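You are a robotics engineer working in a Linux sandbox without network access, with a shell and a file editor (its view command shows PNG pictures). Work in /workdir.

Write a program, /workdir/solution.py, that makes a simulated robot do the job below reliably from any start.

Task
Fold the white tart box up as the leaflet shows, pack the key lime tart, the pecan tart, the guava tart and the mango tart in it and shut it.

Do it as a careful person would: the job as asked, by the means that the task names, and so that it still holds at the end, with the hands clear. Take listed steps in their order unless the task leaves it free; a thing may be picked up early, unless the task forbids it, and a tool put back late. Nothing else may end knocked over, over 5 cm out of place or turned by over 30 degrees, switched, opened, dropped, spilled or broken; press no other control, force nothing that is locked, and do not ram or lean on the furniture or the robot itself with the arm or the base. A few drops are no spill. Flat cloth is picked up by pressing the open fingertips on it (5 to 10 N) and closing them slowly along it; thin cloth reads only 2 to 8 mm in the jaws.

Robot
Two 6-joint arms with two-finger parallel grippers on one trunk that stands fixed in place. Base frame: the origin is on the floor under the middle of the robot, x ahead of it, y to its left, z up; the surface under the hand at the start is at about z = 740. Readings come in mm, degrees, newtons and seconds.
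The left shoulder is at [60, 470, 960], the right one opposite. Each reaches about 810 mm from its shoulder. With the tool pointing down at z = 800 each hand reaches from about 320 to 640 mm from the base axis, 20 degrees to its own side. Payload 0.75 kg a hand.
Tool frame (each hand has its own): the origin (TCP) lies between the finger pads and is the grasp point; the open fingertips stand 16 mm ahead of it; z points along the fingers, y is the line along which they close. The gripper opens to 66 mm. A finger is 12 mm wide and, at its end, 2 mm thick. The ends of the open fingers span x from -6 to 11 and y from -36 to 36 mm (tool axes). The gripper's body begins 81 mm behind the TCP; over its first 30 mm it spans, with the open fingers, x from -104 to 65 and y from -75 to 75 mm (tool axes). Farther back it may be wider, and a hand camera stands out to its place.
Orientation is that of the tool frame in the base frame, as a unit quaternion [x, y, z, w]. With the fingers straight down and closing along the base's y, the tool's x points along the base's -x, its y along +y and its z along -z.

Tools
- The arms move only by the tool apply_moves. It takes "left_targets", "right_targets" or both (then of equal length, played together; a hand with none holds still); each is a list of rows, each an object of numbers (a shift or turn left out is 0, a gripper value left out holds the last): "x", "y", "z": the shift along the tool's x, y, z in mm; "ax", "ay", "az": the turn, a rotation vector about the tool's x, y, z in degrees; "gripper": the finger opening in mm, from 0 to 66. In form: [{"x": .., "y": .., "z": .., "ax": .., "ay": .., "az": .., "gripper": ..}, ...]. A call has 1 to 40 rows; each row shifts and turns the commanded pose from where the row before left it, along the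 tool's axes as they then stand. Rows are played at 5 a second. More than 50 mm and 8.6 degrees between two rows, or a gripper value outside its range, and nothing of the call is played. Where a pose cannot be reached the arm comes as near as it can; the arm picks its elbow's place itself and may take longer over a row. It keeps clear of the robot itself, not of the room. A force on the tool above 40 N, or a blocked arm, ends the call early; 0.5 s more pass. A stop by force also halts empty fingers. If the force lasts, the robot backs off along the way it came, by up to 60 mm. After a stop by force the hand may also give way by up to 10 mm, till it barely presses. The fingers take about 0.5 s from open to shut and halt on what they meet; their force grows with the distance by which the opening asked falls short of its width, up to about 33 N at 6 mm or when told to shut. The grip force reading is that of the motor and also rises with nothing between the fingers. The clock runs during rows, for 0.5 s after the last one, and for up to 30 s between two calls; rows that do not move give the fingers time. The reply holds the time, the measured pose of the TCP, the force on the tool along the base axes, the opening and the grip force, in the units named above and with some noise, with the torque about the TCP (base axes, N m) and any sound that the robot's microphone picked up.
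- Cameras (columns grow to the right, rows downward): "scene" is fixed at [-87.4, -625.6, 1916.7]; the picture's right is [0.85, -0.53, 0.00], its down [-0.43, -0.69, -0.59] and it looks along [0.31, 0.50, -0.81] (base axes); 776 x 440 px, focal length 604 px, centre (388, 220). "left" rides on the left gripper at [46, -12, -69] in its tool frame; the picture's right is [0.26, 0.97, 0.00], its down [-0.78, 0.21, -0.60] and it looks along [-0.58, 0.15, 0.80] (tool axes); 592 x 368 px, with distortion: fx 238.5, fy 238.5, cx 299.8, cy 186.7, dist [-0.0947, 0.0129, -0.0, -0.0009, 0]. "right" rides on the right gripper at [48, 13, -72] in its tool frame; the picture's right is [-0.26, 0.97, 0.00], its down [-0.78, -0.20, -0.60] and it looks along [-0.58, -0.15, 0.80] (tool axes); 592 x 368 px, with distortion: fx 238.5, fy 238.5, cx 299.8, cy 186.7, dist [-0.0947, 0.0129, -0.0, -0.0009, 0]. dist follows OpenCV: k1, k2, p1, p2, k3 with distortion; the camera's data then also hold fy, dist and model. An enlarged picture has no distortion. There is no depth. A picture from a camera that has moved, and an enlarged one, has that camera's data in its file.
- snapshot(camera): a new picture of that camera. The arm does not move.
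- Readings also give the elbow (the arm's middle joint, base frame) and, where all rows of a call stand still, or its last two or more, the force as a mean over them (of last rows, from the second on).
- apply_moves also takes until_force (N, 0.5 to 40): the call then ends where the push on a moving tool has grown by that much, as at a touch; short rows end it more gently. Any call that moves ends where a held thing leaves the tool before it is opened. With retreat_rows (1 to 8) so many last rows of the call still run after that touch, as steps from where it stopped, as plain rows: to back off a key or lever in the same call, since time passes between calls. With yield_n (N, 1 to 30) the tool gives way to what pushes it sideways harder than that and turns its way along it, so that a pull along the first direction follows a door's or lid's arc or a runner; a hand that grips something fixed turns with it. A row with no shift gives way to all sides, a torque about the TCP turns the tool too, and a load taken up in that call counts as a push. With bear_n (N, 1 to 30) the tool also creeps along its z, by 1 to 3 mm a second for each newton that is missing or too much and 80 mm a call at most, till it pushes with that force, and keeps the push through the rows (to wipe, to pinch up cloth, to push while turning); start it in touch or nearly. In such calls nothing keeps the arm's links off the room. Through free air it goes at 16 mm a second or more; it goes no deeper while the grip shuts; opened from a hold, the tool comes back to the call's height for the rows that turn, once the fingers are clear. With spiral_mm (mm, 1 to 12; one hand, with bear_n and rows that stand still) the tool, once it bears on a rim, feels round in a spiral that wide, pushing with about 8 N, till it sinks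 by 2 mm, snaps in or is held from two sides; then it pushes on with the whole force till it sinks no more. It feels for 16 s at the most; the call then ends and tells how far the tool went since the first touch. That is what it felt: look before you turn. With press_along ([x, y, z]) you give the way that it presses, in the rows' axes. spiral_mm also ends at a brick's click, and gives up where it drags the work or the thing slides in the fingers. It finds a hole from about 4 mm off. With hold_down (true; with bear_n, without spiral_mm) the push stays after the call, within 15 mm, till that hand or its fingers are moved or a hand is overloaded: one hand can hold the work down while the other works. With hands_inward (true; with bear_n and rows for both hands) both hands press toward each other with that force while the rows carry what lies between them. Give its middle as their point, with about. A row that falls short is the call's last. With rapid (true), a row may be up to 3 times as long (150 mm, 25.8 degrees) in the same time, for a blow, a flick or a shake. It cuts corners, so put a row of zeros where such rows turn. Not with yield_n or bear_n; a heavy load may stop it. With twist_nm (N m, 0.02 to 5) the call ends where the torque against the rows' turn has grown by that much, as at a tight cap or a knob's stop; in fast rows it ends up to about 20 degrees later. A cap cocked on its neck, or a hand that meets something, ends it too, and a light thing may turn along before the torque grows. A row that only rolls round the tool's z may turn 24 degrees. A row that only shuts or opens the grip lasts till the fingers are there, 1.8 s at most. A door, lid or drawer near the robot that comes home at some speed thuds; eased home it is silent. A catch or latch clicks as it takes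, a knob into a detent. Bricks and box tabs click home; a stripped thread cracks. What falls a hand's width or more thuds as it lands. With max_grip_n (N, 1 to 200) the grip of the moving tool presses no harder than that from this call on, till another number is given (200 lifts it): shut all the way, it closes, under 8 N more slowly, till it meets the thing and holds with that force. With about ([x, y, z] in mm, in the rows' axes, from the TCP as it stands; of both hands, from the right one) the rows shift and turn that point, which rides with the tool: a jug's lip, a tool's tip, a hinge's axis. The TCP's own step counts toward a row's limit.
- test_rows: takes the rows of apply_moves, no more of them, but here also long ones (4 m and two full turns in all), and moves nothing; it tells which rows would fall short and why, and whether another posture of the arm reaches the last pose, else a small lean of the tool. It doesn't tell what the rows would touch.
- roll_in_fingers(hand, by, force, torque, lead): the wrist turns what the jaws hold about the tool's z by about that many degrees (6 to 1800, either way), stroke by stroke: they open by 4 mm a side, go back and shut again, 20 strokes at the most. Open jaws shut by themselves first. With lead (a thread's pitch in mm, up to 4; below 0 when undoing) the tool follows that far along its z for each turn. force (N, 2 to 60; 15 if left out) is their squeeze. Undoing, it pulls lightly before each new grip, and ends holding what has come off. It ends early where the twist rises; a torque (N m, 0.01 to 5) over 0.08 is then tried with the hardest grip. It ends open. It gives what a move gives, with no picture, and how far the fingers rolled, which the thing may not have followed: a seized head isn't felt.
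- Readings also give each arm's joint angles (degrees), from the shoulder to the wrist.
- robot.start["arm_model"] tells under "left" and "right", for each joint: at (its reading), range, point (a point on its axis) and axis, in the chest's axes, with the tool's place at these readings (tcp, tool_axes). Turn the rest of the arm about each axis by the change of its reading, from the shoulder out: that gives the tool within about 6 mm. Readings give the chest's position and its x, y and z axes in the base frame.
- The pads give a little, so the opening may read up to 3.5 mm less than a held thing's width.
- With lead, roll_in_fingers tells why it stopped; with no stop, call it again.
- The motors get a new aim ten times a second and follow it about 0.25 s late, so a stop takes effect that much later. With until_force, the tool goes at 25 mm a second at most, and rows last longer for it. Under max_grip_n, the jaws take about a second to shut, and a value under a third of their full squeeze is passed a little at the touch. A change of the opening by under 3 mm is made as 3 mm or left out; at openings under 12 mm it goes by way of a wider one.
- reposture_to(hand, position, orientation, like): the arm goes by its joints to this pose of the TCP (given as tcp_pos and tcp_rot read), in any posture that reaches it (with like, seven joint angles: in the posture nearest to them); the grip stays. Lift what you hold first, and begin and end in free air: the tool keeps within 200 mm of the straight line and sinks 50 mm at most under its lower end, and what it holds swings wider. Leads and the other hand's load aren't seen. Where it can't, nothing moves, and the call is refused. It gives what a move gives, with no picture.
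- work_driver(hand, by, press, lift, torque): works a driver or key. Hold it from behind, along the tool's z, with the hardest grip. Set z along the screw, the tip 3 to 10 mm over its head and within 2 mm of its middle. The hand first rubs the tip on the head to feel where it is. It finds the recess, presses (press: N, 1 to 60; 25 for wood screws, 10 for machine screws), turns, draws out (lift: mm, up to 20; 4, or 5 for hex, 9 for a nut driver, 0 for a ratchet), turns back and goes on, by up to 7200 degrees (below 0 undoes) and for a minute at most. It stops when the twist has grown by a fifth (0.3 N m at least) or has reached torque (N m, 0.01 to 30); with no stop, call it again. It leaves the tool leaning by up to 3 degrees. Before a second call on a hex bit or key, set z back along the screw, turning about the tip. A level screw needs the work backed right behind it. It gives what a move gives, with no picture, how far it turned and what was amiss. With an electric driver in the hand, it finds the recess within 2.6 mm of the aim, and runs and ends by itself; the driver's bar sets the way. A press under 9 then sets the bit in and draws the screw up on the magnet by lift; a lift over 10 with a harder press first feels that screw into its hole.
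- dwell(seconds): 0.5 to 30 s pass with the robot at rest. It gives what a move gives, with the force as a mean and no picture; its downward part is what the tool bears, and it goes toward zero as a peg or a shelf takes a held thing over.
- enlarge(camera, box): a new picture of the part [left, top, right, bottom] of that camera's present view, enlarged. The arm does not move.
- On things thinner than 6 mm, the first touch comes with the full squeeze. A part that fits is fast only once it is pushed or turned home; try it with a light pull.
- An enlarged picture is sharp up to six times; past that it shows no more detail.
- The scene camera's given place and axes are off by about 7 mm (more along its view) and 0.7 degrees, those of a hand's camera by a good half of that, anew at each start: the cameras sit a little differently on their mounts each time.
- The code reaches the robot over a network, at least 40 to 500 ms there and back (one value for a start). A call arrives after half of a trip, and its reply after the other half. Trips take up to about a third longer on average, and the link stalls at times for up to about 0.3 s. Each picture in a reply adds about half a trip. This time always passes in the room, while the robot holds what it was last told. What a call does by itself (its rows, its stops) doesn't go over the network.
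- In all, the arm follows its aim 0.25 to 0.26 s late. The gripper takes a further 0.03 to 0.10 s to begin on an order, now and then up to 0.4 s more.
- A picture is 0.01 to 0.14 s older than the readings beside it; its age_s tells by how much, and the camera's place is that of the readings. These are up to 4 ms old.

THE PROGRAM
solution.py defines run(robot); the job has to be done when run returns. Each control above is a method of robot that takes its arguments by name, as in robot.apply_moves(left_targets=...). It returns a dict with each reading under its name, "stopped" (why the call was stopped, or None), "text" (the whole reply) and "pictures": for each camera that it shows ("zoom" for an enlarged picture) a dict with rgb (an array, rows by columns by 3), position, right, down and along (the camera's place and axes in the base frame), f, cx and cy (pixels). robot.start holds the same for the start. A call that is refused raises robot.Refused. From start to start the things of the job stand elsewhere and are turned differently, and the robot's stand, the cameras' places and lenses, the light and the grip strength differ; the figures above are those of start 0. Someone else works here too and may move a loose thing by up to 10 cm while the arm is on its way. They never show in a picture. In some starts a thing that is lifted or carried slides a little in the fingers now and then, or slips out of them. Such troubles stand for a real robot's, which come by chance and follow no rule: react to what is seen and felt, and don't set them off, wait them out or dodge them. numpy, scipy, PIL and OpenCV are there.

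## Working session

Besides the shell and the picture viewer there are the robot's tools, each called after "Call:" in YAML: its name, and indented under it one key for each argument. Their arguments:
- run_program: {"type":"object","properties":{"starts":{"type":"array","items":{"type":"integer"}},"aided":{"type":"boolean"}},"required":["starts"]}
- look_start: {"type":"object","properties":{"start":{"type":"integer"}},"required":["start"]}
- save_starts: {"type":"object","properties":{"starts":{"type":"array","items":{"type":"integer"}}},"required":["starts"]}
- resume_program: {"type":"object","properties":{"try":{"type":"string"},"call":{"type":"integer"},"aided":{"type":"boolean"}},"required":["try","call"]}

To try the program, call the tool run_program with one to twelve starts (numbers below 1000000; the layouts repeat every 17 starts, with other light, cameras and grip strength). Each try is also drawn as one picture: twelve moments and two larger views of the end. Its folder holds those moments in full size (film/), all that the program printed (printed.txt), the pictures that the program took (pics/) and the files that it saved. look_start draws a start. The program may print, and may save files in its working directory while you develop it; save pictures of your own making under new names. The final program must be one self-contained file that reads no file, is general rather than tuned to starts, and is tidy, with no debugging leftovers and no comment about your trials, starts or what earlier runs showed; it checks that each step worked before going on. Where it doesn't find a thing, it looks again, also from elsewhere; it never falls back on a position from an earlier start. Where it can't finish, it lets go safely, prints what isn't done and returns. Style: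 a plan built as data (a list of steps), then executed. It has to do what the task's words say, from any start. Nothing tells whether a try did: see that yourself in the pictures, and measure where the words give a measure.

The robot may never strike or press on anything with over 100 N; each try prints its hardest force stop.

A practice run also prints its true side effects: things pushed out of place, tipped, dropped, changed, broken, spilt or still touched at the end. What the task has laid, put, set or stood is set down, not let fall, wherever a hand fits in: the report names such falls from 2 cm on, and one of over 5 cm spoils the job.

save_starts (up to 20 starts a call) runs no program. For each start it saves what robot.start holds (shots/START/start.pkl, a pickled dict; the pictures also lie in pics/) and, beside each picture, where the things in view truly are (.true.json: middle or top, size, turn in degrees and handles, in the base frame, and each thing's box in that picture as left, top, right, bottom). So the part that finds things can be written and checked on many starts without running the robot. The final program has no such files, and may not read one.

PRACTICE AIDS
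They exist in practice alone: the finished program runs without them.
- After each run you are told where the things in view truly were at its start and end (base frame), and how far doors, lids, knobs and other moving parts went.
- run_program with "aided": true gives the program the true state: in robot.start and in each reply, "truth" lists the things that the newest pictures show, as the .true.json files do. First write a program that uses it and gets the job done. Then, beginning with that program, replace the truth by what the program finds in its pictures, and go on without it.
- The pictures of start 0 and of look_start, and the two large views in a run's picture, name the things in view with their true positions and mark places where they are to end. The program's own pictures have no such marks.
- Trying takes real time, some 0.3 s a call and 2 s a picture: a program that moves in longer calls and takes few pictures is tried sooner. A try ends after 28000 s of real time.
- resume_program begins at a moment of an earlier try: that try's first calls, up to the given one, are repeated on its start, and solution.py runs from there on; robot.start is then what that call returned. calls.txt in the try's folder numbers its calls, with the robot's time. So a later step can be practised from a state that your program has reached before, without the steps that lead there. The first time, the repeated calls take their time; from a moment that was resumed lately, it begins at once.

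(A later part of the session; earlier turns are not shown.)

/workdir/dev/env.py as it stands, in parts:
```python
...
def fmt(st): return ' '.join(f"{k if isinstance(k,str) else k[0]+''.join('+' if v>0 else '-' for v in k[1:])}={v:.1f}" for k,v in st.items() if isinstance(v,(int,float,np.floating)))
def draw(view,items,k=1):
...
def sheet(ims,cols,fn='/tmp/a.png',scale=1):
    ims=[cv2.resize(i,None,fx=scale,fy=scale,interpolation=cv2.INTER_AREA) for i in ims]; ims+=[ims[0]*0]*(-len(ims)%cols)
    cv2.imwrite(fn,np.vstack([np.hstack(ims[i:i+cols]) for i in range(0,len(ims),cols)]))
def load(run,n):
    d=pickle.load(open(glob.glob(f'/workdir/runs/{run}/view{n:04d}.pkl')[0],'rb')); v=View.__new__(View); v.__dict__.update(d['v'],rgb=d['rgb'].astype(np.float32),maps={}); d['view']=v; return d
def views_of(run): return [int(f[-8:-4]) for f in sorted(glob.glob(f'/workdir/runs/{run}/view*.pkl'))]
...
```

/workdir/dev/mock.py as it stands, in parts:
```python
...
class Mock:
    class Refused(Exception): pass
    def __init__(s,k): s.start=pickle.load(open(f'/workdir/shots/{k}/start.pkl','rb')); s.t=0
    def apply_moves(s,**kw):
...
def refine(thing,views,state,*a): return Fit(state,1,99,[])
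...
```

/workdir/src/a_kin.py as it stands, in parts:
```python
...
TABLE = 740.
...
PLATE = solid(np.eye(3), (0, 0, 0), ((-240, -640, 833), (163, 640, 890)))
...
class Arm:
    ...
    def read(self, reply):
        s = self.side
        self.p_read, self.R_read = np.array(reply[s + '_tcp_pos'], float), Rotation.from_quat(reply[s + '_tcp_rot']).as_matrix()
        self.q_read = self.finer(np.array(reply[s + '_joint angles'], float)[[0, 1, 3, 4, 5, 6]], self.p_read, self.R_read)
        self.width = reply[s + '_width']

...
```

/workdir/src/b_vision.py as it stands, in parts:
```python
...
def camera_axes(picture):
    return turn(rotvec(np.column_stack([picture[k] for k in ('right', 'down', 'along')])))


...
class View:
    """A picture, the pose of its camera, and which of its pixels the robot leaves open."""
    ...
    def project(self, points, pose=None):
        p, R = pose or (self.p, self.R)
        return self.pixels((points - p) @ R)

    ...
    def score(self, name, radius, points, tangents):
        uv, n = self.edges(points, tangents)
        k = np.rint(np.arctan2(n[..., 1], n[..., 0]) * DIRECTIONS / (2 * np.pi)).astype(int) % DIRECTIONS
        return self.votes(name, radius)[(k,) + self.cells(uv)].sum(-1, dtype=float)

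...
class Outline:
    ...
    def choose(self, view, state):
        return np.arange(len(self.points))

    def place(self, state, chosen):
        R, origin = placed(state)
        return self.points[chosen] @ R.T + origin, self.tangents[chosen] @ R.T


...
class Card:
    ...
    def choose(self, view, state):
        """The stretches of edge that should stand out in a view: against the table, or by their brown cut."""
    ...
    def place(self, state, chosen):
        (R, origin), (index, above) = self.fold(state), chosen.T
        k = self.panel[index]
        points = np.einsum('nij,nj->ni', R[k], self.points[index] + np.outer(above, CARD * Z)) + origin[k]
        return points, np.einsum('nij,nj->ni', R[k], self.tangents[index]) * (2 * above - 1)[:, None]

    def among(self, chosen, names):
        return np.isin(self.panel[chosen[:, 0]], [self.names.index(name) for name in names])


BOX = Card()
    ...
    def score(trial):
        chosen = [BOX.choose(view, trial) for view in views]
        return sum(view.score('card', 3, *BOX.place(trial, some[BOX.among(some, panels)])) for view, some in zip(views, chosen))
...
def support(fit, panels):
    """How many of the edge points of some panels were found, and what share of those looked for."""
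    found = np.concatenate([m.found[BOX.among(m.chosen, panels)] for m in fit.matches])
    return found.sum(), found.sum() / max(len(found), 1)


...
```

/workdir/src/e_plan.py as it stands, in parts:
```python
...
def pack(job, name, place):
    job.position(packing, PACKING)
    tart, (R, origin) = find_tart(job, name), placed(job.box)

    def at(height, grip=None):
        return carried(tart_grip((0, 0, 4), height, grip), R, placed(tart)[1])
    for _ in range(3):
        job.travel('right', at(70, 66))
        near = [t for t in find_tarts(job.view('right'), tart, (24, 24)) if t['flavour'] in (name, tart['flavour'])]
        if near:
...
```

```bash
cd /workdir && sed -n '/STEP 24/,/STEP 27/p' runs/075_start104/log.txt | cut -c1-260
```

```text
#405 t=937 STEP 24 pack the key lime tart
#406 t=941    go L [-72.3 350.5 300.6] e=[ 1.2 -0.6  0.6] w=66.0 | side-=90 ear-+=88 x=359 y=17 yaw=-9
#407 t=943    go R [ 134.8 -304.2  140. ] e=[-1.   1.4  3.1] w=66.0 | x=359 y=17 yaw=-9
#408 t=943   tarts ['pecan 1.00 [-5.7  6.2]', 'guava 1.00 [-4.6  5.8]', 'key lime 1.00 [-4.1  5.9]', 'mango 0.67 [-4.6  4. ]']
#409 t=946    go R [ 120.9 -330.8   78.7] e=[-0.9  0.8 -3.1] w=66.0 | x=359 y=17 yaw=-9
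#410 t=946   tarts ['key lime 1.00 [-3.3  4.1]']
#411 t=948    go R [ 125.  -301.8   36.4] e=[-0.4  0.7 -1.4] w=66.0 | x=359 y=17 yaw=-9
#412 t=949    go R [ 125.1 -302.5   37.2] e=[-0.3  0.  -0.6] w=66.0 | x=359 y=17 yaw=-9
#413 t=950    go R [ 125.4 -302.9   12.1] e=[ 0.  -0.3  0.3] w=66.0 | x=359 y=17 yaw=-9
#414 t=952    go R [ 123.8 -303.7    9.7] e=[-1.6 -1.1 -2.1] w=47.6 | x=359 y=17 yaw=-9
#415 t=956    go R [ -32.8 -120.8   75.5] e=[ 1.2 -0.1 -1.3] w=46.3 | side-=90 ear-+=88 x=359 y=17 yaw=-9
#416 t=956   refine box right 0.72/81 [351.9  22.3  -8.3] moved [0.5 0.3 0.1] err lid=-3.2 side-=-4.3 ear-+=+5.1 x=-6.9 y=+5.1 yaw=+0.8
#417 t=958    go R [-34.2  31.9  75.8] e=[-0.2 -2.5 -1. ] w=46.3 | side-=90 ear-+=88 x=359 y=17 yaw=-9
#418 t=960    go R [-34.9  34.3  39. ] e=[-0.9 -0.1  0.2] w=46.3 | side-=90 ear-+=88 x=359 y=17 yaw=-9
#419 t=961    go R [-34.7  34.2   8.8] e=[-0.7 -0.2 -1.9] w=46.3 | side-=90 ear-+=88 x=359 y=17 yaw=-9
#420 t=962    go R [-35.2  34.2   7.6] e=[-1.2 -0.1 -3.2] w=58.3 | side-=90 ear-+=88 x=359 y=17 yaw=-9
#421 t=964    go R [-33.3  14.3  92.9] e=[ 0.7  0.5 -0.4] w=58.3 | side-=90 ear-+=88 x=359 y=17 yaw=-9
#422 t=966    go R [-14.5   9.6 144. ] e=[ 1.6  0.3 -0.6] w=66.0 | side-=90 ear-+=88 x=359 y=17 yaw=-9
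#423 t=966   tarts ['key lime 1.00 [-7.7  2.8]']
#423 t=966   -> ok 
#423 t=966 STEP 25 pack the pecan tart
#424 t=971    go R [ 137.4 -302.8  136.7] e=[ 1.5  2.8 -0.2] w=66.0 | x=359 y=17 yaw=-9
#425 t=971   tarts ['pecan 1.00 [-5.4  6.4]', 'guava 0.92 [-3.7  6.4]', 'mango 0.69 [-4.5  4.5]']
#426 t=974    go R [ 181.2 -276.    81.1] e=[-0.9  0.6 -0.7] w=66.0 | x=359 y=17 yaw=-9
#427 t=974   tarts ['pecan 1.00 [-5.  5.]']
#428 t=976    go R [ 181.9 -277.3   38.7] e=[-0.8  0.7  0.9] w=66.0 | x=359 y=17 yaw=-9
#429 t=976    go R [ 181.9 -279.    35.2] e=[-0.8 -1.  -2.6] w=66.0 | x=359 y=17 yaw=-9
#430 t=978    go R [ 183.8 -277.2   39.6] e=[1.1 0.8 1.8] w=66.0 | x=359 y=17 yaw=-9
#431 t=979    go R [ 181.7 -276.4   11.5] e=[-1.   1.6 -0.3] w=66.0 | x=359 y=17 yaw=-9
#432 t=980    go R [ 181.4 -278.    10.2] e=[-1.3  0.  -1.6] w=66.0 | x=359 y=17 yaw=-9
#433 t=981    go R [ 182.  -277.5   13.3] e=[-0.7  0.5  1.5] w=66.0 | x=359 y=17 yaw=-9
#434 t=982    go R [ 185.3 -277.3   15.4] e=[2.6 0.7 3.6] w=48.5 | x=359 y=17 yaw=-9
#435 t=984 TEXT ['stopped in row 4 (right hand): the held thing left the tool; the commanded pose is now the measured one']
#436 t=986    go R [ 184.7 -277.2   17.9] e=[2.  0.8 6.1] w=0.0 | x=359 y=17 yaw=-9
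#437 t=987    go R [ 184.7 -276.7   17. ] e=[2.  1.4 5.2] w=0.0 | x=359 y=17 yaw=-9
#438 t=988    go R [ 186.4 -276.4   16.7] e=[3.7 1.6 5. ] w=15.9 | x=359 y=17 yaw=-9
#439 t=991    go R [ 180.8 -295.7   77.1] e=[-1.9 -0.8 -2.6] w=15.9 | x=359 y=17 yaw=-9
#440 t=994    go R [ 24.3   5.7 139.9] e=[ 0.7 -1.5 -5.1] w=66.0 | side-=90 ear-+=88 x=359 y=17 yaw=-9
#441 t=994   tarts []
#442 t=995    go R [ -0.5 -13.5 180.9] e=[0.4 1.  0.4] w=66.0 | side-=90 ear-+=88 x=359 y=17 yaw=-9
#443 t=995   tarts []
#443 t=995   -> FAILED stopped in row 4 (right hand): the held thing left the tool; the commanded pose is now the measured one
#443 t=995 STEP 25 pack the pecan tart
#444 t=998    go R [ 133.4 -304.5  137.9] e=[-2.5  1.2  1. ] w=66.0 | x=359 y=17 yaw=-9
#445 t=998   tarts ['pecan 1.00 [-6.8  5.5]', 'guava 1.00 [-4.9  6.1]', 'mango 0.64 [-5.9  4. ]']
#446 t=1001    go R [ 171.9 -281.5   80.6] e=[-1.3 -0.6 -1.2] w=66.0 | x=359 y=17 yaw=-9
#447 t=1001   tarts ['pecan 1.00 [-4.8  4.4]']
#448 t=1003    go R [ 175.  -281.2   37.1] e=[-0.4  0.5 -0.6] w=66.0 | x=359 y=17 yaw=-9
#449 t=1004    go R [ 173.9 -281.8   11.6] e=[-1.5 -0.1 -0.2] w=66.0 | x=359 y=17 yaw=-9
#450 t=1005    go R [ 176.4 -281.3   11.8] e=[ 1.   0.4 -0. ] w=66.0 | x=359 y=17 yaw=-9
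#451 t=1007    go R [ 177.3 -280.6   12. ] e=[1.9 1.1 0.2] w=46.4 | x=359 y=17 yaw=-9
#452 t=1011    go R [  34.7 -120.7   76.5] e=[ 0.7 -0.  -0.3] w=44.8 | side-=90 x=359 y=17 yaw=-9
#453 t=1011   refine box right 0.68/85 [351.5  21.9  -8.7] moved [ 0.  -0.1 -0.3] err lid=-3.2 side-=-4.3 x=-7.4 y=+4.7 yaw=+0.4
#454 t=1013    go R [34.8 32.2 75.6] e=[ 0.8 -2.2 -1.2] w=44.8 | side-=90 ear-+=88 x=359 y=17 yaw=-9
#455 t=1014    go R [34.2 34.5 38.4] e=[ 0.2  0.1 -0.4] w=44.8 | side-=90 ear-+=88 x=359 y=17 yaw=-9
#456 t=1016    go R [34.  33.7 11.1] e=[-0.  -0.7  0.3] w=44.8 | side-=90 ear-+=88 x=359 y=17 yaw=-9
#457 t=1017    go R [33.9 33.8 10.2] e=[-0.1 -0.6 -0.6] w=57.8 | side-=90 ear-+=88 x=359 y=17 yaw=-9
#458 t=1019    go R [35.4 12.7 94.3] e=[ 1.4 -1.1  1.1] w=57.8 | side-=90 ear-+=88 x=359 y=17 yaw=-9
#459 t=1020    go R [ 23.4   6.6 145.3] e=[-0.1 -0.6  0.3] w=65.8 | side-=90 ear-+=88 x=359 y=17 yaw=-9
#460 t=1020   tarts ['pecan 1.00 [-8.9  3. ]']
#460 t=1020   -> ok 
#460 t=1020 STEP 26 pack the guava tart
#461 t=1024    go R [ 136.2 -303.6  138.1] e=[0.4 2.  1.2] w=65.8 | x=359 y=17 yaw=-9
#462 t=1024   tarts ['guava 0.94 [-4.5  6. ]', 'mango 0.67 [-5.9  3.7]']
#463 t=1026    go R [  67.  -271.    82.3] e=[ 0.2 -0.2  0.5] w=65.8 | x=359 y=17 yaw=-9
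#464 t=1026   tarts ['guava 1.00 [-4.2  5.1]']
#465 t=1028    go R [  67.1 -272.2   38.1] e=[-0.2 -0.6  0.3] w=65.8 | x=359 y=17 yaw=-9
#466 t=1029    go R [  66.8 -272.    10.5] e=[-0.5 -0.4 -1.2] w=65.8 | x=359 y=17 yaw=-9
#467 t=1030    go R [  66.6 -271.4   11.9] e=[-0.8  0.2  0.1] w=65.8 | x=359 y=17 yaw=-9
#468 t=1032    go R [  68.4 -270.    13.7] e=[1.1 1.6 1.9] w=46.0 | x=359 y=17 yaw=-9
#469 t=1035    go R [ -33.5 -120.5   76. ] e=[ 0.5  0.2 -0.8] w=44.4 | side-=90 ear-+=88 x=359 y=17 yaw=-9
#470 t=1035   refine box right 0.69/64 [352.2  22.8  -8.3] moved [0.8 0.8 0. ] err lid=-3.2 side-=-4.3 ear-+=+5.1 x=-6.7 y=+5.6 yaw=+0.7
#471 t=1037    go R [-32.5 -26.8  75.4] e=[ 1.5 -1.1 -1.4] w=44.4 | side-=90 ear-+=88 x=359 y=17 yaw=-9
#472 t=1038    go R [-32.7 -25.   39.1] e=[1.3 0.6 0.3] w=44.4 | side-=90 ear-+=88 x=359 y=17 yaw=-9
#473 t=1039    go R [-34.2 -26.1  37.7] e=[-0.2 -0.5 -1.1] w=44.4 | side-=90 ear-+=88 x=359 y=17 yaw=-9
#474 t=1040    go R [-34.4 -25.9  38. ] e=[-0.4 -0.3 -0.8] w=44.4 | side-=90 ear-+=88 x=359 y=17 yaw=-9
#475 t=1042    go R [-33.4 -25.9  12.7] e=[ 0.6 -0.3  1.9] w=44.4 | side-=90 ear-+=88 x=359 y=17 yaw=-9
#476 t=1043    go R [-33.2 -25.4  11.2] e=[0.8 0.2 0.5] w=58.4 | side-=90 ear-+=88 x=359 y=17 yaw=-9
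#477 t=1045    go R [-33.1 -46.7  94.9] e=[ 0.9 -0.5  1.6] w=58.4 | side-=90 ear-+=88 x=359 y=17 yaw=-9
#478 t=1048    go R [-28.6 -18.7 136.9] e=[ 0.9 -0.1  1.5] w=66.0 | side-=90 ear-+=88 x=359 y=17 yaw=-9
#479 t=1048   tarts ['guava 1.00 [-6.5  4.4]']
#479 t=1048   -> ok 
#479 t=1048 STEP 27 pack the mango tart
```

```bash
cd /workdir && sed -n '/STEP 23/,/REFUSED/p' runs/075_start110/log.txt | cut -c1-330; sed -n '/STEP 23/,/#472/p' runs/075_start113/log.txt | tail -22 | cut -c1-330;  grep -B3 -m1 REFUSED runs/075_start113/log.txt | cut -c1-330
```

```text
#414 t=1112 STEP 23 fold the flap in
#415 t=1116    go R [ 0.8  6.5 86.1] e=[ 0.8 -2.   0.1] w=66.1 | x=350 y=18 yaw=-11
#416 t=1116   refine box right 0.60/76 [353.3  19.6 -10.3] moved [ 0.3  1.5 -0. ] err back=+3.0 lid=-4.8 flap=+7.3 side-=-3.7 ear-+=+3.2 x=+2.9 y=+2.0 yaw=+0.3
#417 t=1119    go R [-1.4  8.2 17.5] e=[-1.4 -0.2  0.4] w=66.1 | x=350 y=18 yaw=-11
#418 t=1121    go R [0.2 7.6 4.5] e=[ 0.2 -0.9 -1.5] w=66.1 | x=351 y=18 yaw=-11
#419 t=1124    go L [  3.7 302.7 196.1] e=[ 0.7  0.3 -0.7] w=66.1 | flap=-7 x=351 y=18 yaw=-11
#420 t=1124   refine box left 0.81/90 [352.5  24.2 -10.2] moved [-0.4  6.1  0.2] err back=+3.0 flap=+7.3 side-=-3.7 ear-+=+3.2 x=+1.9 y=+6.5 yaw=+0.6
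#421 t=1126    go L [  1.9 255.5 155.6] e=[-1.1  0.6  0.1] w=66.1 | flap=-7 x=351 y=18 yaw=-11
#422 t=1127    go L [  1.8 255.  154.5] e=[-1.2  0.1 -1. ] w=1.7 | x=351 y=18 yaw=-11
#423 t=1131    go L [  2.4 245.1 123.8] e=[-0.6  0.9  0.9] w=1.7 | back=26 lid=5 flap=95 x=351 y=18 yaw=-11
#425 t=1137    go L [  3.2 232.2 164.4] e=[ 0.2  0.5 -0.2] w=1.7 | back=38 flap=53 x=351 y=18 yaw=-11
#426 t=1139    go L [  3.8 232.1 165.5] e=[0.8 0.4 0.9] w=49.9 | back=38 flap=53 x=351 y=18 yaw=-11
#427 t=1140    go L [  2.6 225.2 226.9] e=[-0.4  0.1 -0.4] w=49.9 | back=38 flap=53 x=351 y=18 yaw=-11
#428 t=1143    go R [ 1.   9.1 84.3] e=[ 1.   0.7 -1.8] w=66.1 | flap=53 x=351 y=18 yaw=-11
#429 t=1144    go R [ 32.6 -69.5 198.1] e=[-0.4  0.3  1. ] w=66.1 | lid=3 x=351 y=18 yaw=-11
#430 t=1146    go L [ -7.5 180.5 303.5] e=[ 0.5  1.4 -0.6] w=65.8 | lid=3 x=351 y=18 yaw=-11
#432 t=1146   fit(44) 0.71/306 x=353.4 y=18.9 yaw=-10.8 flap=119.7 ['27/0.90'] err lid=-4.8 flap=+66.8 x=+2.2 y=+1.0 yaw=+0.2 1.4s
#432 t=1146   -> FAILED 
#432 t=1146 STEP 23 fold the flap in
#432 t=1146 CARRY [353.4  18.9 -10.8] -> [348.  40. -22.]
#433 t=1154    go R [  50.9 -396.2  299.2] e=[-0.7  0.  -0.8] w=66.1 | lid=3 flap=53 x=351 y=18 yaw=-11
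#434 t=1158    go L [-91.6  29.2  92.5] e=[ 1.7 -0.8  1. ] w=49.9 | lid=3 x=351 y=18 yaw=-11
#435 t=1158   refine box left 0.76/94 [352.4  20.  -10.4] moved [-1.   1.1  0.3] err back=+2.9 lid=-4.8 flap=+66.8 side-=-3.6 ear-+=+3.2 x=+1.1 y=+2.0 yaw=+0.7
#436 t=1160    go L [-90.2  30.7  33.2] e=[ 1.9  0.7 -0.3] w=49.9 | lid=3 x=351 y=18 yaw=-11
#437 t=1162    go L [-90.   31.   32.3] e=[ 2.1  1.  -1.2] w=1.7 | lid=3 x=354 y=17 yaw=-11
#438 t=1163    go L [-94.2  66.3  33.1] e=[-0.4 -0.8 -0.4] w=1.7 | lid=3 x=346 y=38 yaw=-22
#439 t=1164    go L [-93.7  66.7  33.2] e=[-0.  -0.4 -0.3] w=1.7 | lid=3 x=347 y=38 yaw=-22
#440 t=1166    go L [-92.3  30.   33.4] e=[-0.2  0.  -0.1] w=35.7 | lid=3 x=347 y=38 yaw=-22
#441 t=1167    go L [-93.4  29.4  91.5] e=[-0.1 -0.6  0. ] w=35.7 | lid=3 x=347 y=38 yaw=-22
#442 t=1172    go R [ 54.  -66.8 187.2] e=[ 0.2 -0.3 -1.5] w=66.1 | lid=3 x=347 y=38 yaw=-22
#443 t=1175    go L [-42.7 162.1 306.1] e=[-0.4  0.6  0.4] w=65.8 | flap=53 x=347 y=38 yaw=-22
#445 t=1175   fit(44) 0.75/355 x=349.1 y=40.3 yaw=-21.6 [] err back=+3.5 lid=-6.4 flap=+69.3 ear++=+2.6 side-=-3.7 ear-+=+3.7 x=+2.5 y=+2.2 yaw=+0.6 0.6s
#446 t=1179    go R [ 137.5 -397.4  299.9] e=[ 0.6  0.4 -0.1] w=66.1 | lid=3 flap=53 x=347 y=38 yaw=-22
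#447 t=1183    go R [ 0.2  7.1 85.5] e=[ 0.2 -1.4 -0.6] w=66.1 | x=347 y=38 yaw=-22
#448 t=1183   refine box right 0.54/66 [349.1  40.1 -21.4] moved [ 0.  -0.2  0.2] err back=+3.5 lid=-6.4 flap=+69.3 ear++=+2.6 side-=-3.7 ear-+=+3.7 x=+2.5 y=+2.0 yaw=+0.8
#449 t=1185    go R [ 0.1  8.8 17.1] e=[0.1 0.3 0. ] w=66.1 | x=347 y=38 yaw=-22
#450 t=1187    go R [-0.8  9.1  4.8] e=[-0.8  0.6 -1.3] w=65.8 | x=347 y=39 yaw=-22
#451 t=1192 TEXT ['stopped in row 20 (left hand): the force on the tool passed its limit at 40 N (the readings are from after the stop) (hand on the other arm); the commanded pose is now the measured one']
#452 t=1194    go L [  2.6 163.4 202. ] e=[ 0.   0.1 -0.2] w=65.8 | flap=53 x=347 y=39 yaw=-22
#453 t=1195    go L [  2.7 163.4 202. ] e=[ 0.1  0.1 -0.2] w=65.8 | flap=53 x=347 y=39 yaw=-22
#454 t=1196    go R [-0.3 10.2  5.5] e=[ 0.1 -0.2  0.2] w=65.8 | flap=53 x=347 y=39 yaw=-22
#455 t=1198    go R [-0.2 10.2  5.4] e=[ 0.2 -0.1  0.1] w=65.8 | flap=53 x=347 y=39 yaw=-22
#456 t=1199 TEXT ['right hand out of reach, approached as far as the arm can: row 3 (row 3: the arm would meet the other arm; short by 6.0 mm and 0.0 degrees)']
#457 t=1201 TEXT ['right hand out of reach, approached as far as the arm can: row 1 (row 1: the arm would meet the other arm; short by 8.0 mm and 0.0 degrees)']
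#458 t=1202 TEXT ['right hand out of reach, approached as far as the arm can: row 1 (row 1: the arm would meet the other arm; short by 8.0 mm and 0.0 degrees)']
#459 t=1203 TEXT ['right hand out of reach, approached as far as the arm can: row 1 (row 1: the arm would meet the other arm; short by 8.0 mm and 0.0 degrees)']
#460 t=1204 TEXT ['right hand out of reach, approached as far as the arm can: row 1 (row 1: the arm would meet the other arm; short by 8.0 mm and 0.0 degrees)']
#461 t=1205 TEXT ['right hand out of reach, approached as far as the arm can: row 1 (row 1: the arm would meet the other arm; short by 8.0 mm and 0.0 degrees)']
#462 t=1206 TEXT ['right hand out of reach, approached as far as the arm can: row 1 (row 1: the arm would meet the other arm; short by 8.0 mm and 0.0 degrees)']
#462 t=1206    go R [-1.5 -1.4  6.7] e=[ -1.9  12.8 -64.1] w=66.1 | flap=53 x=347 y=37 yaw=-22
#463 t=1211    go R [ 41.7 -71.9 110.2] e=[ -2.6  18.9 -56.6] w=66.1 | lid=3 flap=53 x=326 y=2 yaw=-32
#463 t=1211 REFUSED apply_moves refused: row 1 steps farther than a row can; nothing moved
#463 t=1211 STEP 23 fold the flap in
#463 t=1211 REFUSED apply_moves refused: row 1 steps farther than a row can; nothing moved
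#463 t=1211 STEP 23 fold the flap in
#463 t=1211 REFUSED apply_moves refused: row 1 steps farther than a row can; nothing moved
#463 t=1211 STEP 23 fold the flap in
#463 t=1211 REFUSED apply_moves refused: row 1 steps farther than a row can; nothing moved
#495 t=1258 RAISED refused: row 1 steps farther than a row can; nothing moved
#495 t=1258 STEP 29 put the tin back
#495 t=1258 REFUSED apply_moves refused: row 1 steps farther than a row can; nothing moved
#495 t=1258 RAISED refused: row 1 steps farther than a row can; nothing moved
#495 t=1258 GAVE UP
#495 t=1258 STEP 30 take the hands away
#495 t=1258 REFUSED apply_moves refused: row 1 steps farther than a row can; nothing moved
#495 t=1258 RAISED refused: row 1 steps farther than a row can; nothing moved
#495 t=1258 STEP 30 take the hands away
#495 t=1258 REFUSED apply_moves refused: row 1 steps farther than a row can; nothing moved
#495 t=1258 RAISED refused: row 1 steps farther than a row can; nothing moved
#495 t=1258 STEP 30 take the hands away
#495 t=1258 REFUSED apply_moves refused: row 1 steps farther than a row can; nothing moved
#495 t=1258 RAISED refused: row 1 steps farther than a row can; nothing moved
#495 t=1258 STEP 30 take the hands away
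#495 t=1258 REFUSED apply_moves refused: row 1 steps farther than a row can; nothing moved
#495 t=1258 RAISED refused: row 1 steps farther than a row can; nothing moved
#495 t=1258 STEP 30 take the hands away
#495 t=1258 REFUSED apply_moves refused: row 1 steps farther than a row can; nothing moved
#495 t=1258 RAISED refused: row 1 steps farther than a row can; nothing moved
#495 t=1258 GAVE UP
#495 t=1258 END 31
#494 t=1257 TEXT ['right hand out of reach, approached as far as the arm can: row 1 (row 1: the arm would meet the other arm; short by 9.0 mm and 5.0 degrees)']
#495 t=1258 TEXT ['right hand out of reach, approached as far as the arm can: row 1 (row 1: the arm would meet the other arm; short by 9.0 mm and 5.0 degrees)']
#495 t=1258    go R [ -1.7 -27.4  17.3] e=[ -44.4   64.1 -149.7] w=66.0 | flap=53 ear-+=90 x=342 y=40 yaw=-20
#495 t=1258 REFUSED apply_moves refused: row 1 steps farther than a row can; nothing moved
```

```bash
cd /workdir && cat > /tmp/t20.py <<'EOF'
exec(open('/workdir/dev/env.py').read())
ims=[]
for run,ns in (('075_start110',(431,432)),('075_start113',(443,444))):
    ds=[load(run,n) for n in ns]; st=dict(ds[0]['box']); print(fmt(st)); views=[d['view'] for d in ds]
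    fit=refine(BOX,views,st,{'x':5,'y':5,'yaw':2,**{k:3 for k in BOX.names[1:] if st[k]}}); print(fit.share,support(fit,['flap']),fmt(fit.state))
    for a in (45,54,62,90,120):
        tr={**fit.state,'flap':a}; ch=[BOX.choose(v,tr) for v in views]
        print(a,[ (BOX.among(c,['flap']).sum(), round(v.score('card',3,*BOX.place(tr,c[BOX.among(c,['flap'])])),1)) for v,c in zip(views,ch)])
    ims+=[draw(v,[(BOX,fit.state)],1.4) for v in views]
sheet(ims,2)
EOF
python3 /tmp/t20.py
```

```text
x=352.9 y=18.1 yaw=-10.3 front=89.2 rim=91.1 inner=90.1 back=42.5 lid=-1.5 flap=54.0 side+=89.4 ear+-=88.4 ear++=91.5 wing+=93.1 side-=86.7 ear--=90.5 ear-+=92.2 wing-=97.9
0.6148491879350348 (np.int64(21), np.float64(0.3442622950819672)) x=353.9 y=19.2 yaw=-10.7 front=88.8 rim=91.2 inner=90.1 back=41.5 lid=-1.5 flap=51.8 side+=89.5 ear+-=88.4 ear++=91.6 wing+=93.6 side-=86.7 ear--=90.5 ear-+=92.1 wing-=97.8
45 [(np.int64(46), np.float64(-5.2)), (np.int64(43), np.float64(-5.4))]
54 [(np.int64(46), np.float64(-4.7)), (np.int64(36), np.float64(11.8))]
62 [(np.int64(46), np.float64(-4.6)), (np.int64(0), np.float64(0.0))]
90 [(np.int64(45), np.float64(-4.8)), (np.int64(70), np.float64(7.1))]
120 [(np.int64(38), np.float64(7.0)), (np.int64(36), np.float64(13.9))]
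x=348.4 y=16.6 yaw=-10.4 front=89.2 rim=91.3 inner=90.0 back=41.2 lid=-1.4 flap=54.0 side+=89.5 ear+-=88.8 ear++=90.9 wing+=93.4 side-=87.0 ear--=90.9 ear-+=92.3 wing-=95.8
0.6840796019900498 (np.int64(36), np.float64(0.5294117647058824)) x=348.9 y=17.1 yaw=-10.4 front=89.4 rim=91.3 inner=90.0 back=40.5 lid=-1.1 flap=54.4 side+=89.7 ear+-=88.8 ear++=90.6 wing+=93.8 side-=87.1 ear--=91.0 ear-+=92.7 wing-=96.4
45 [(np.int64(46), np.float64(-5.3)), (np.int64(43), np.float64(-1.5))]
54 [(np.int64(46), np.float64(-5.5)), (np.int64(39), np.float64(19.1))]
62 [(np.int64(45), np.float64(-5.6)), (np.int64(0), np.float64(0.0))]
90 [(np.int64(45), np.float64(-4.6)), (np.int64(70), np.float64(1.8))]
120 [(np.int64(37), np.float64(6.8)), (np.int64(36), np.float64(9.0))]
```

View /tmp/a.png

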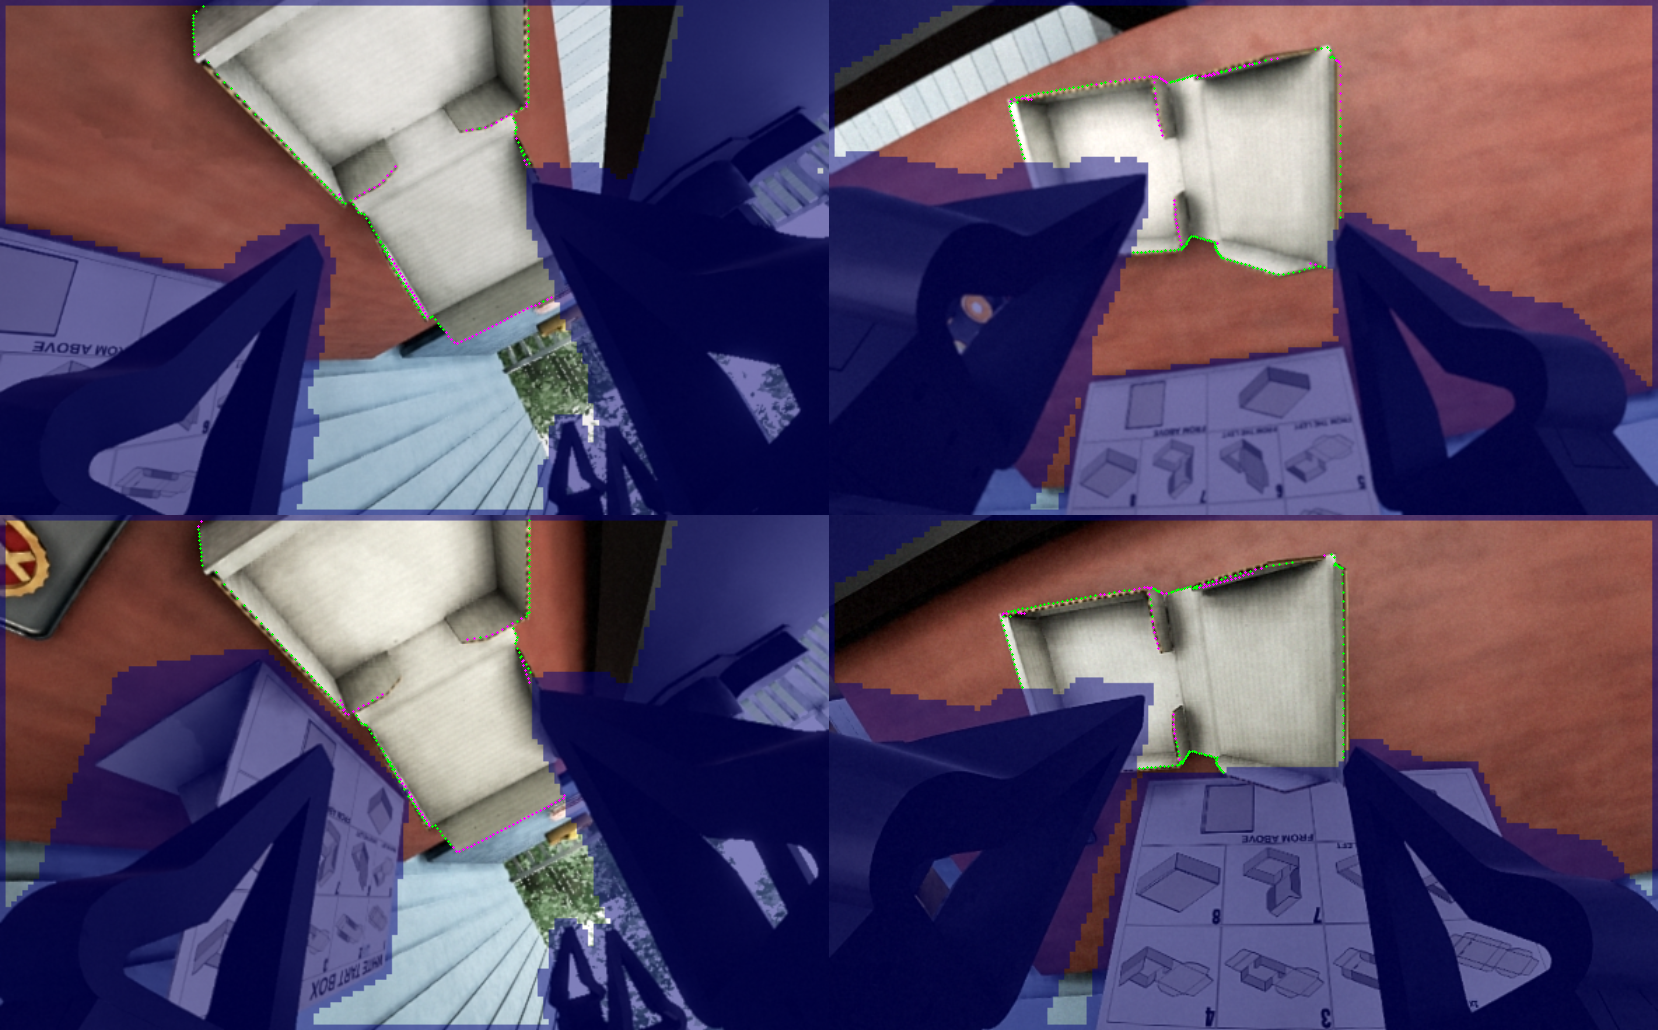

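```bash
cd /workdir && sed -n '/STEP 13/,/STEP 14/p' runs/075_start114/log.txt | grep -v '   go' | cut -c1-250 | head -40; cat > /tmp/t21.py <<'EOF'
exec(open('/workdir/dev/env.py').read())
run='075_start114'; ns=[n for n in views_of(run) if 195<n<=218]; print(ns)
ims=[]
for n in ns[-6:]:
    d=load(run,n); st=dict(d['box']); st['ear',1,-1]=88; v=d['view']
    fit=refine(BOX,[v],st,{'x':5,'y':5,'yaw':2}); print(n,v.side,fit.share,support(fit,[('ear',1,-1)]))
    ims.append(draw(v,[(BOX,fit.state)],1.2))
sheet(ims,2)
EOF
python3 /tmp/t21.py
```

```text
#173 t=565 STEP 13 fold an ear in
#173 t=565 CARRY [405.9  92.5  -5.2] -> [360.  154.   -4.3]
#176 t=582   refine box left 0.66/141 [405.2  92.4  -5.4] moved [-0.7 -0.1 -0.2] err x=-0.5 y=+0.7 yaw=+0.1
#187 t=603   fit(44) 0.90/318 x=360.3 y=155.7 yaw=-4.2 [] err side-=-3.4 x=+0.2 y=+1.0 yaw=+0.1 0.6s
#191 t=610   fit(44) 0.91/325 x=360.3 y=155.5 yaw=-4.1 ear+-=-41.5 ['4/1.00'] err ear+-=-2.5 side-=-3.5 x=+0.2 y=+0.8 yaw=+0.2 1.7s
#194 t=627   refine box right 0.86/83 [360.3 155.1  -4.1] moved [ 0.  -0.4  0. ] err side-=-3.5 x=+0.2 y=+0.4 yaw=+0.2
#198 t=639   refine box left 0.65/65 [360.9 155.6  -3.9] moved [0.6 0.1 0.3] err side-=-3.5 x=+0.3 y=-0.1 yaw=+0.6
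#210 t=672   fit(44) 0.88/318 x=360.8 y=156.4 yaw=-4.4 ear+-=92.5 ['5/0.33'] err ear+-=+4.4 side-=-3.5 x=-0.1 y=+1.2 yaw=+0.3 1.6s
#214 t=681   fit(44) 0.84/383 x=361.0 y=157.3 yaw=-4.4 ear+-=90.2 ['3/0.38'] err side-=-3.4 x=+0.1 y=+2.1 yaw=+0.2 1.6s
#218 t=692   fit(44) 0.86/401 x=360.7 y=156.2 yaw=-4.5 ear+-=89.5 ['9/0.31'] err side-=-3.2 x=-0.2 y=+1.0 yaw=+0.2 1.6s
#218 t=692   -> FAILED 
#218 t=692 STEP 13 fold an ear in
#222 t=701   fit(44) 0.85/330 x=360.9 y=156.8 yaw=-4.5 ear+-=90.3 ['13/0.65'] err side-=-3.7 x=+0.1 y=+1.7 yaw=+0.2 0.6s
#225 t=713   refine box right 0.90/87 [360.8 155.8  -4.4] moved [-0.2 -1.   0.1] err side-=-3.7 x=-0.1 y=+0.6 yaw=+0.3
#229 t=721   refine box left 0.86/83 [361.3 155.7  -4.6] moved [ 0.4 -1.1 -0.1] err side-=-3.7 x=+0.4 y=+0.3 yaw=+0.1
#241 t=757   fit(44) 0.89/315 x=362.0 y=156.2 yaw=-4.7 ear+-=16.6 ['1/0.50'] err ear+-=-71.5 side-=-3.5 x=-0.2 y=+0.7 yaw=+0.3 1.6s
#245 t=766   fit(44) 0.85/389 x=361.9 y=157.3 yaw=-4.7 ear+-=89.9 ['3/0.38'] err side-=-3.4 x=-0.2 y=+1.8 yaw=+0.3 1.5s
#249 t=776   fit(44) 0.87/392 x=361.4 y=155.7 yaw=-4.8 ear+-=140.3 ['9/0.45'] err ear+-=+52.2 side-=-3.2 x=-0.7 y=+0.3 yaw=+0.2 1.9s
#249 t=776   -> FAILED 
#249 t=776 STEP 13 fold an ear in
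#253 t=786   fit(44) 0.85/326 x=362.1 y=156.6 yaw=-4.8 ear+-=91.0 ['12/0.60'] err ear+-=+2.9 side-=-3.6 x=-0.0 y=+1.2 yaw=+0.2 1.7s
#256 t=800   refine box right 0.87/83 [361.8 155.8  -4.6] moved [-0.3 -0.9  0.1] err ear+-=+2.9 side-=-3.6 x=-0.4 y=+0.3 yaw=+0.3
#260 t=809   refine box left 0.82/82 [362.5 156.7  -4.9] moved [ 0.4  0.1 -0.1] err ear+-=+2.9 side-=-3.6 x=+0.3 y=+0.5 yaw=-0.1
#272 t=843   fit(44) 0.87/315 x=362.6 y=156.8 yaw=-4.9 ear+-=88.8 ['4/0.29'] err side-=-3.3 x=-0.1 y=+0.9 yaw=+0.4 1.7s
#276 t=852   fit(44) 0.88/360 x=363.1 y=157.0 yaw=-5.1 ear+-=90.2 ['3/0.43'] err side-=-3.5 x=+0.5 y=+1.1 yaw=+0.2 1.9s
#280 t=865   fit(44) 0.84/394 x=362.2 y=156.6 yaw=-5.0 ear+-=89.2 ['9/0.31'] err side-=-3.2 x=-0.4 y=+0.6 yaw=+0.3 1.8s
#280 t=865   -> FAILED 
#280 t=865 STEP 13 fold an ear in
#280 t=865 CARRY [362.2 156.6  -5. ] -> [346.  162.   -0.3]
#283 t=881   refine box left 0.76/70 [361.6 156.2  -4.7] moved [-0.6 -0.3  0.3] err side-=-3.2 x=-1.0 y=+0.3 yaw=+0.6
#293 t=900   fit(44) 0.90/346 x=346.9 y=162.7 yaw=-0.2 [] err side-=-3.2 x=+0.4 y=+0.5 yaw=+0.1 0.6s
#297 t=906   fit(44) 0.90/346 x=347.0 y=162.9 yaw=-0.2 ear+-=90.0 ['21/0.64'] err side-=-3.2 x=+0.5 y=+0.7 yaw=+0.1 0.5s
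#300 t=921   refine box right 0.86/83 [346.6 162.4  -0.1] moved [-0.4 -0.5  0.1] err side-=-3.2 x=+0.1 y=+0.2 yaw=+0.2
#304 t=928   refine box left 0.84/79 [347.8 163.7  -0.3] moved [ 0.7  0.8 -0.1] err side-=-3.2 x=+0.3 y=+0.5 yaw=+0.1
#316 t=963   fit(44) 0.90/341 x=349.5 y=165.6 yaw=-0.7 ear+-=90.2 ['19/0.86'] err side-=-3.2 x=-0.0 y=+1.4 yaw=+0.3 0.6s
#316 t=963   -> ok 
#316 t=963 STEP 14 raise the front wall
[198, 209, 210, 213, 214, 217, 218]
209 right 0.8295454545454546 (np.int64(4), np.float64(0.26666666666666666))
210 left 0.8961748633879781 (np.int64(0), np.float64(0.0))
213 right 0.7975206611570248 (np.int64(0), np.float64(0.0))
214 left 0.867579908675799 (np.int64(0), np.float64(0.0))
217 right 0.8414096916299559 (np.int64(8), np.float64(0.36363636363636365))
218 left 0.8796680497925311 (np.int64(0), np.float64(0.0))
```

View /tmp/a.png

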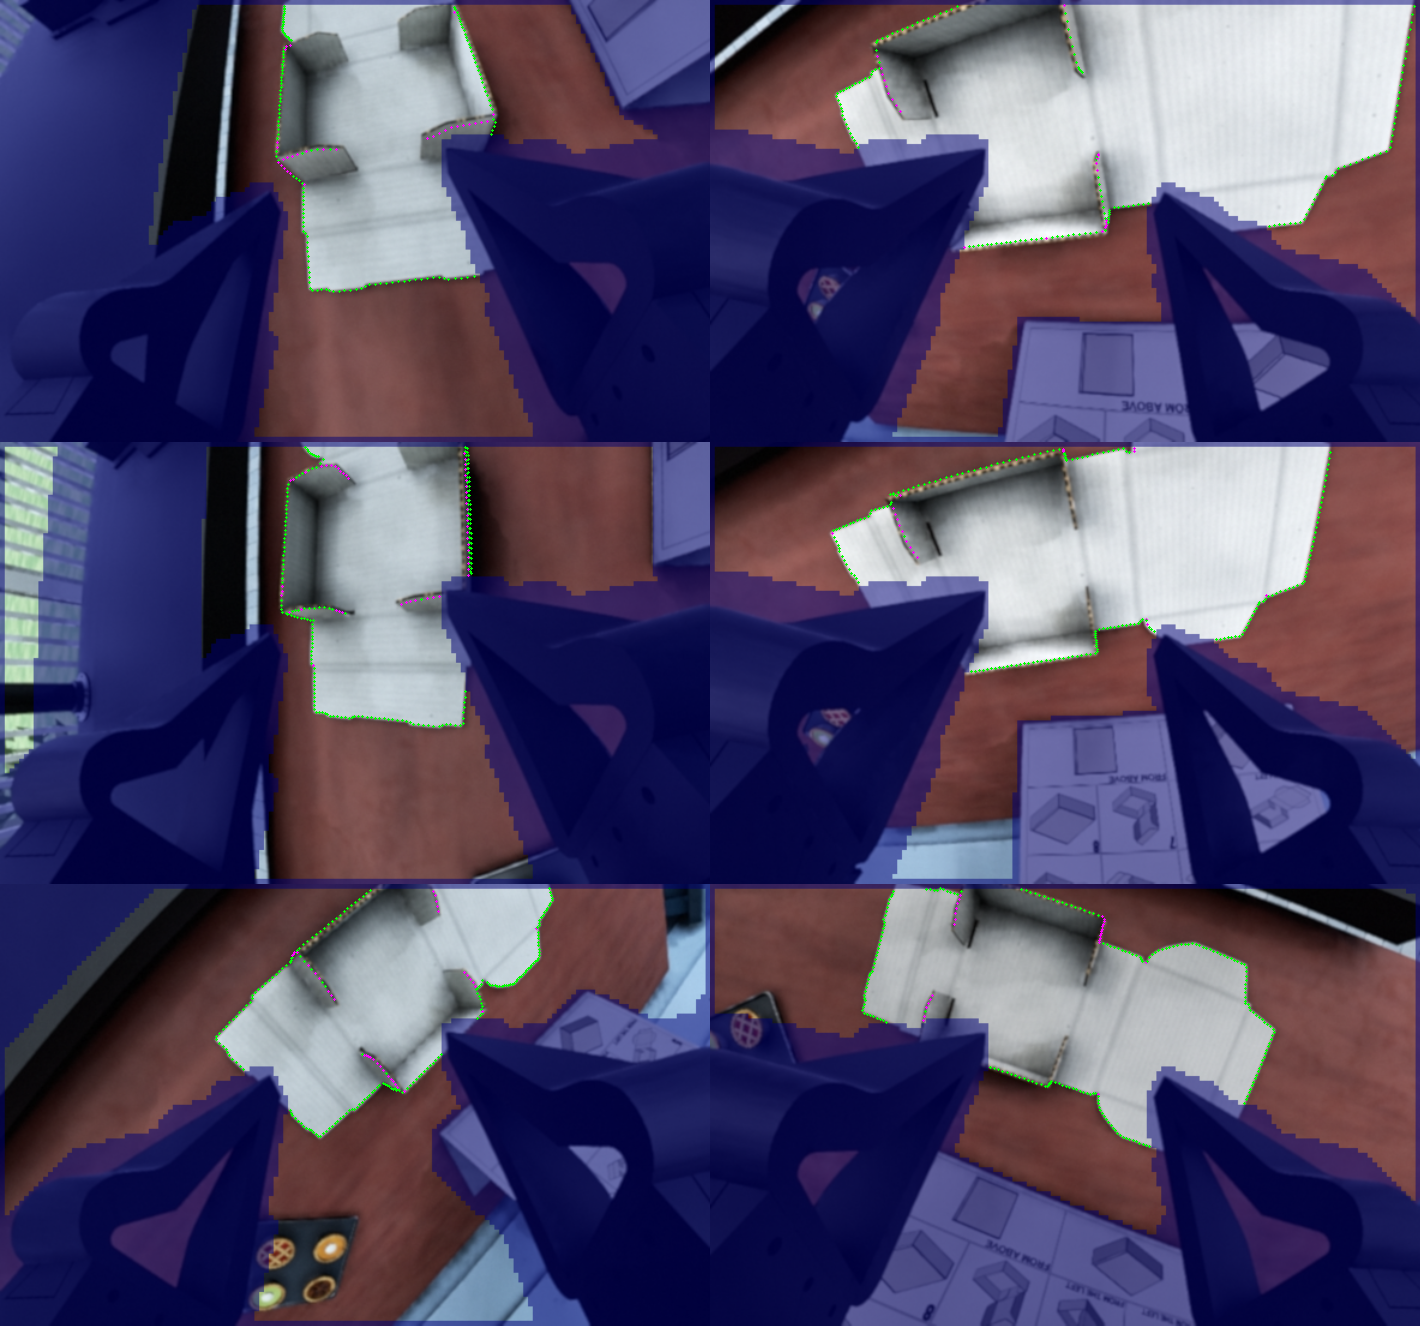

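```bash
cd /workdir && cat > /tmp/t22.py <<'EOF'
exec(open('/workdir/dev/env.py').read())
ims=[]
for k in range(17):
    s=pickle.load(open(f'/workdir/shots/{k}/start.pkl','rb')); pic=s['pictures']['scene']
    v=View(pic,(np.array(pic['position']),camera_axes(pic)),[PLATE])
    xs,ys=np.arange(1100,0,-5.),np.arange(1000,-800,-5.)
    P=np.stack([*np.meshgrid(xs,ys,indexing='ij'),np.full((len(xs),len(ys)),TABLE)],-1); uv=v.project(P).astype(np.float32)
    im=cv2.remap(v.rgb,uv[...,0],uv[...,1],cv2.INTER_LINEAR)[:,:,::-1].astype(np.uint8).copy()
    for y in (-400,0,400,500,600): cv2.line(im,(int((1000-y)/5),0),(int((1000-y)/5),220),(0,255,0) if y else (255,0,0),1)
    for x in (200,800): cv2.line(im,(0,int((1100-x)/5)),(360,int((1100-x)/5)),(0,255,0),1)
    cv2.putText(im,str(k),(5,20),0,0.7,(0,255,255),2); ims.append(im)
sheet(ims,4)
EOF
python3 /tmp/t22.py
```

```text
(no output)
```

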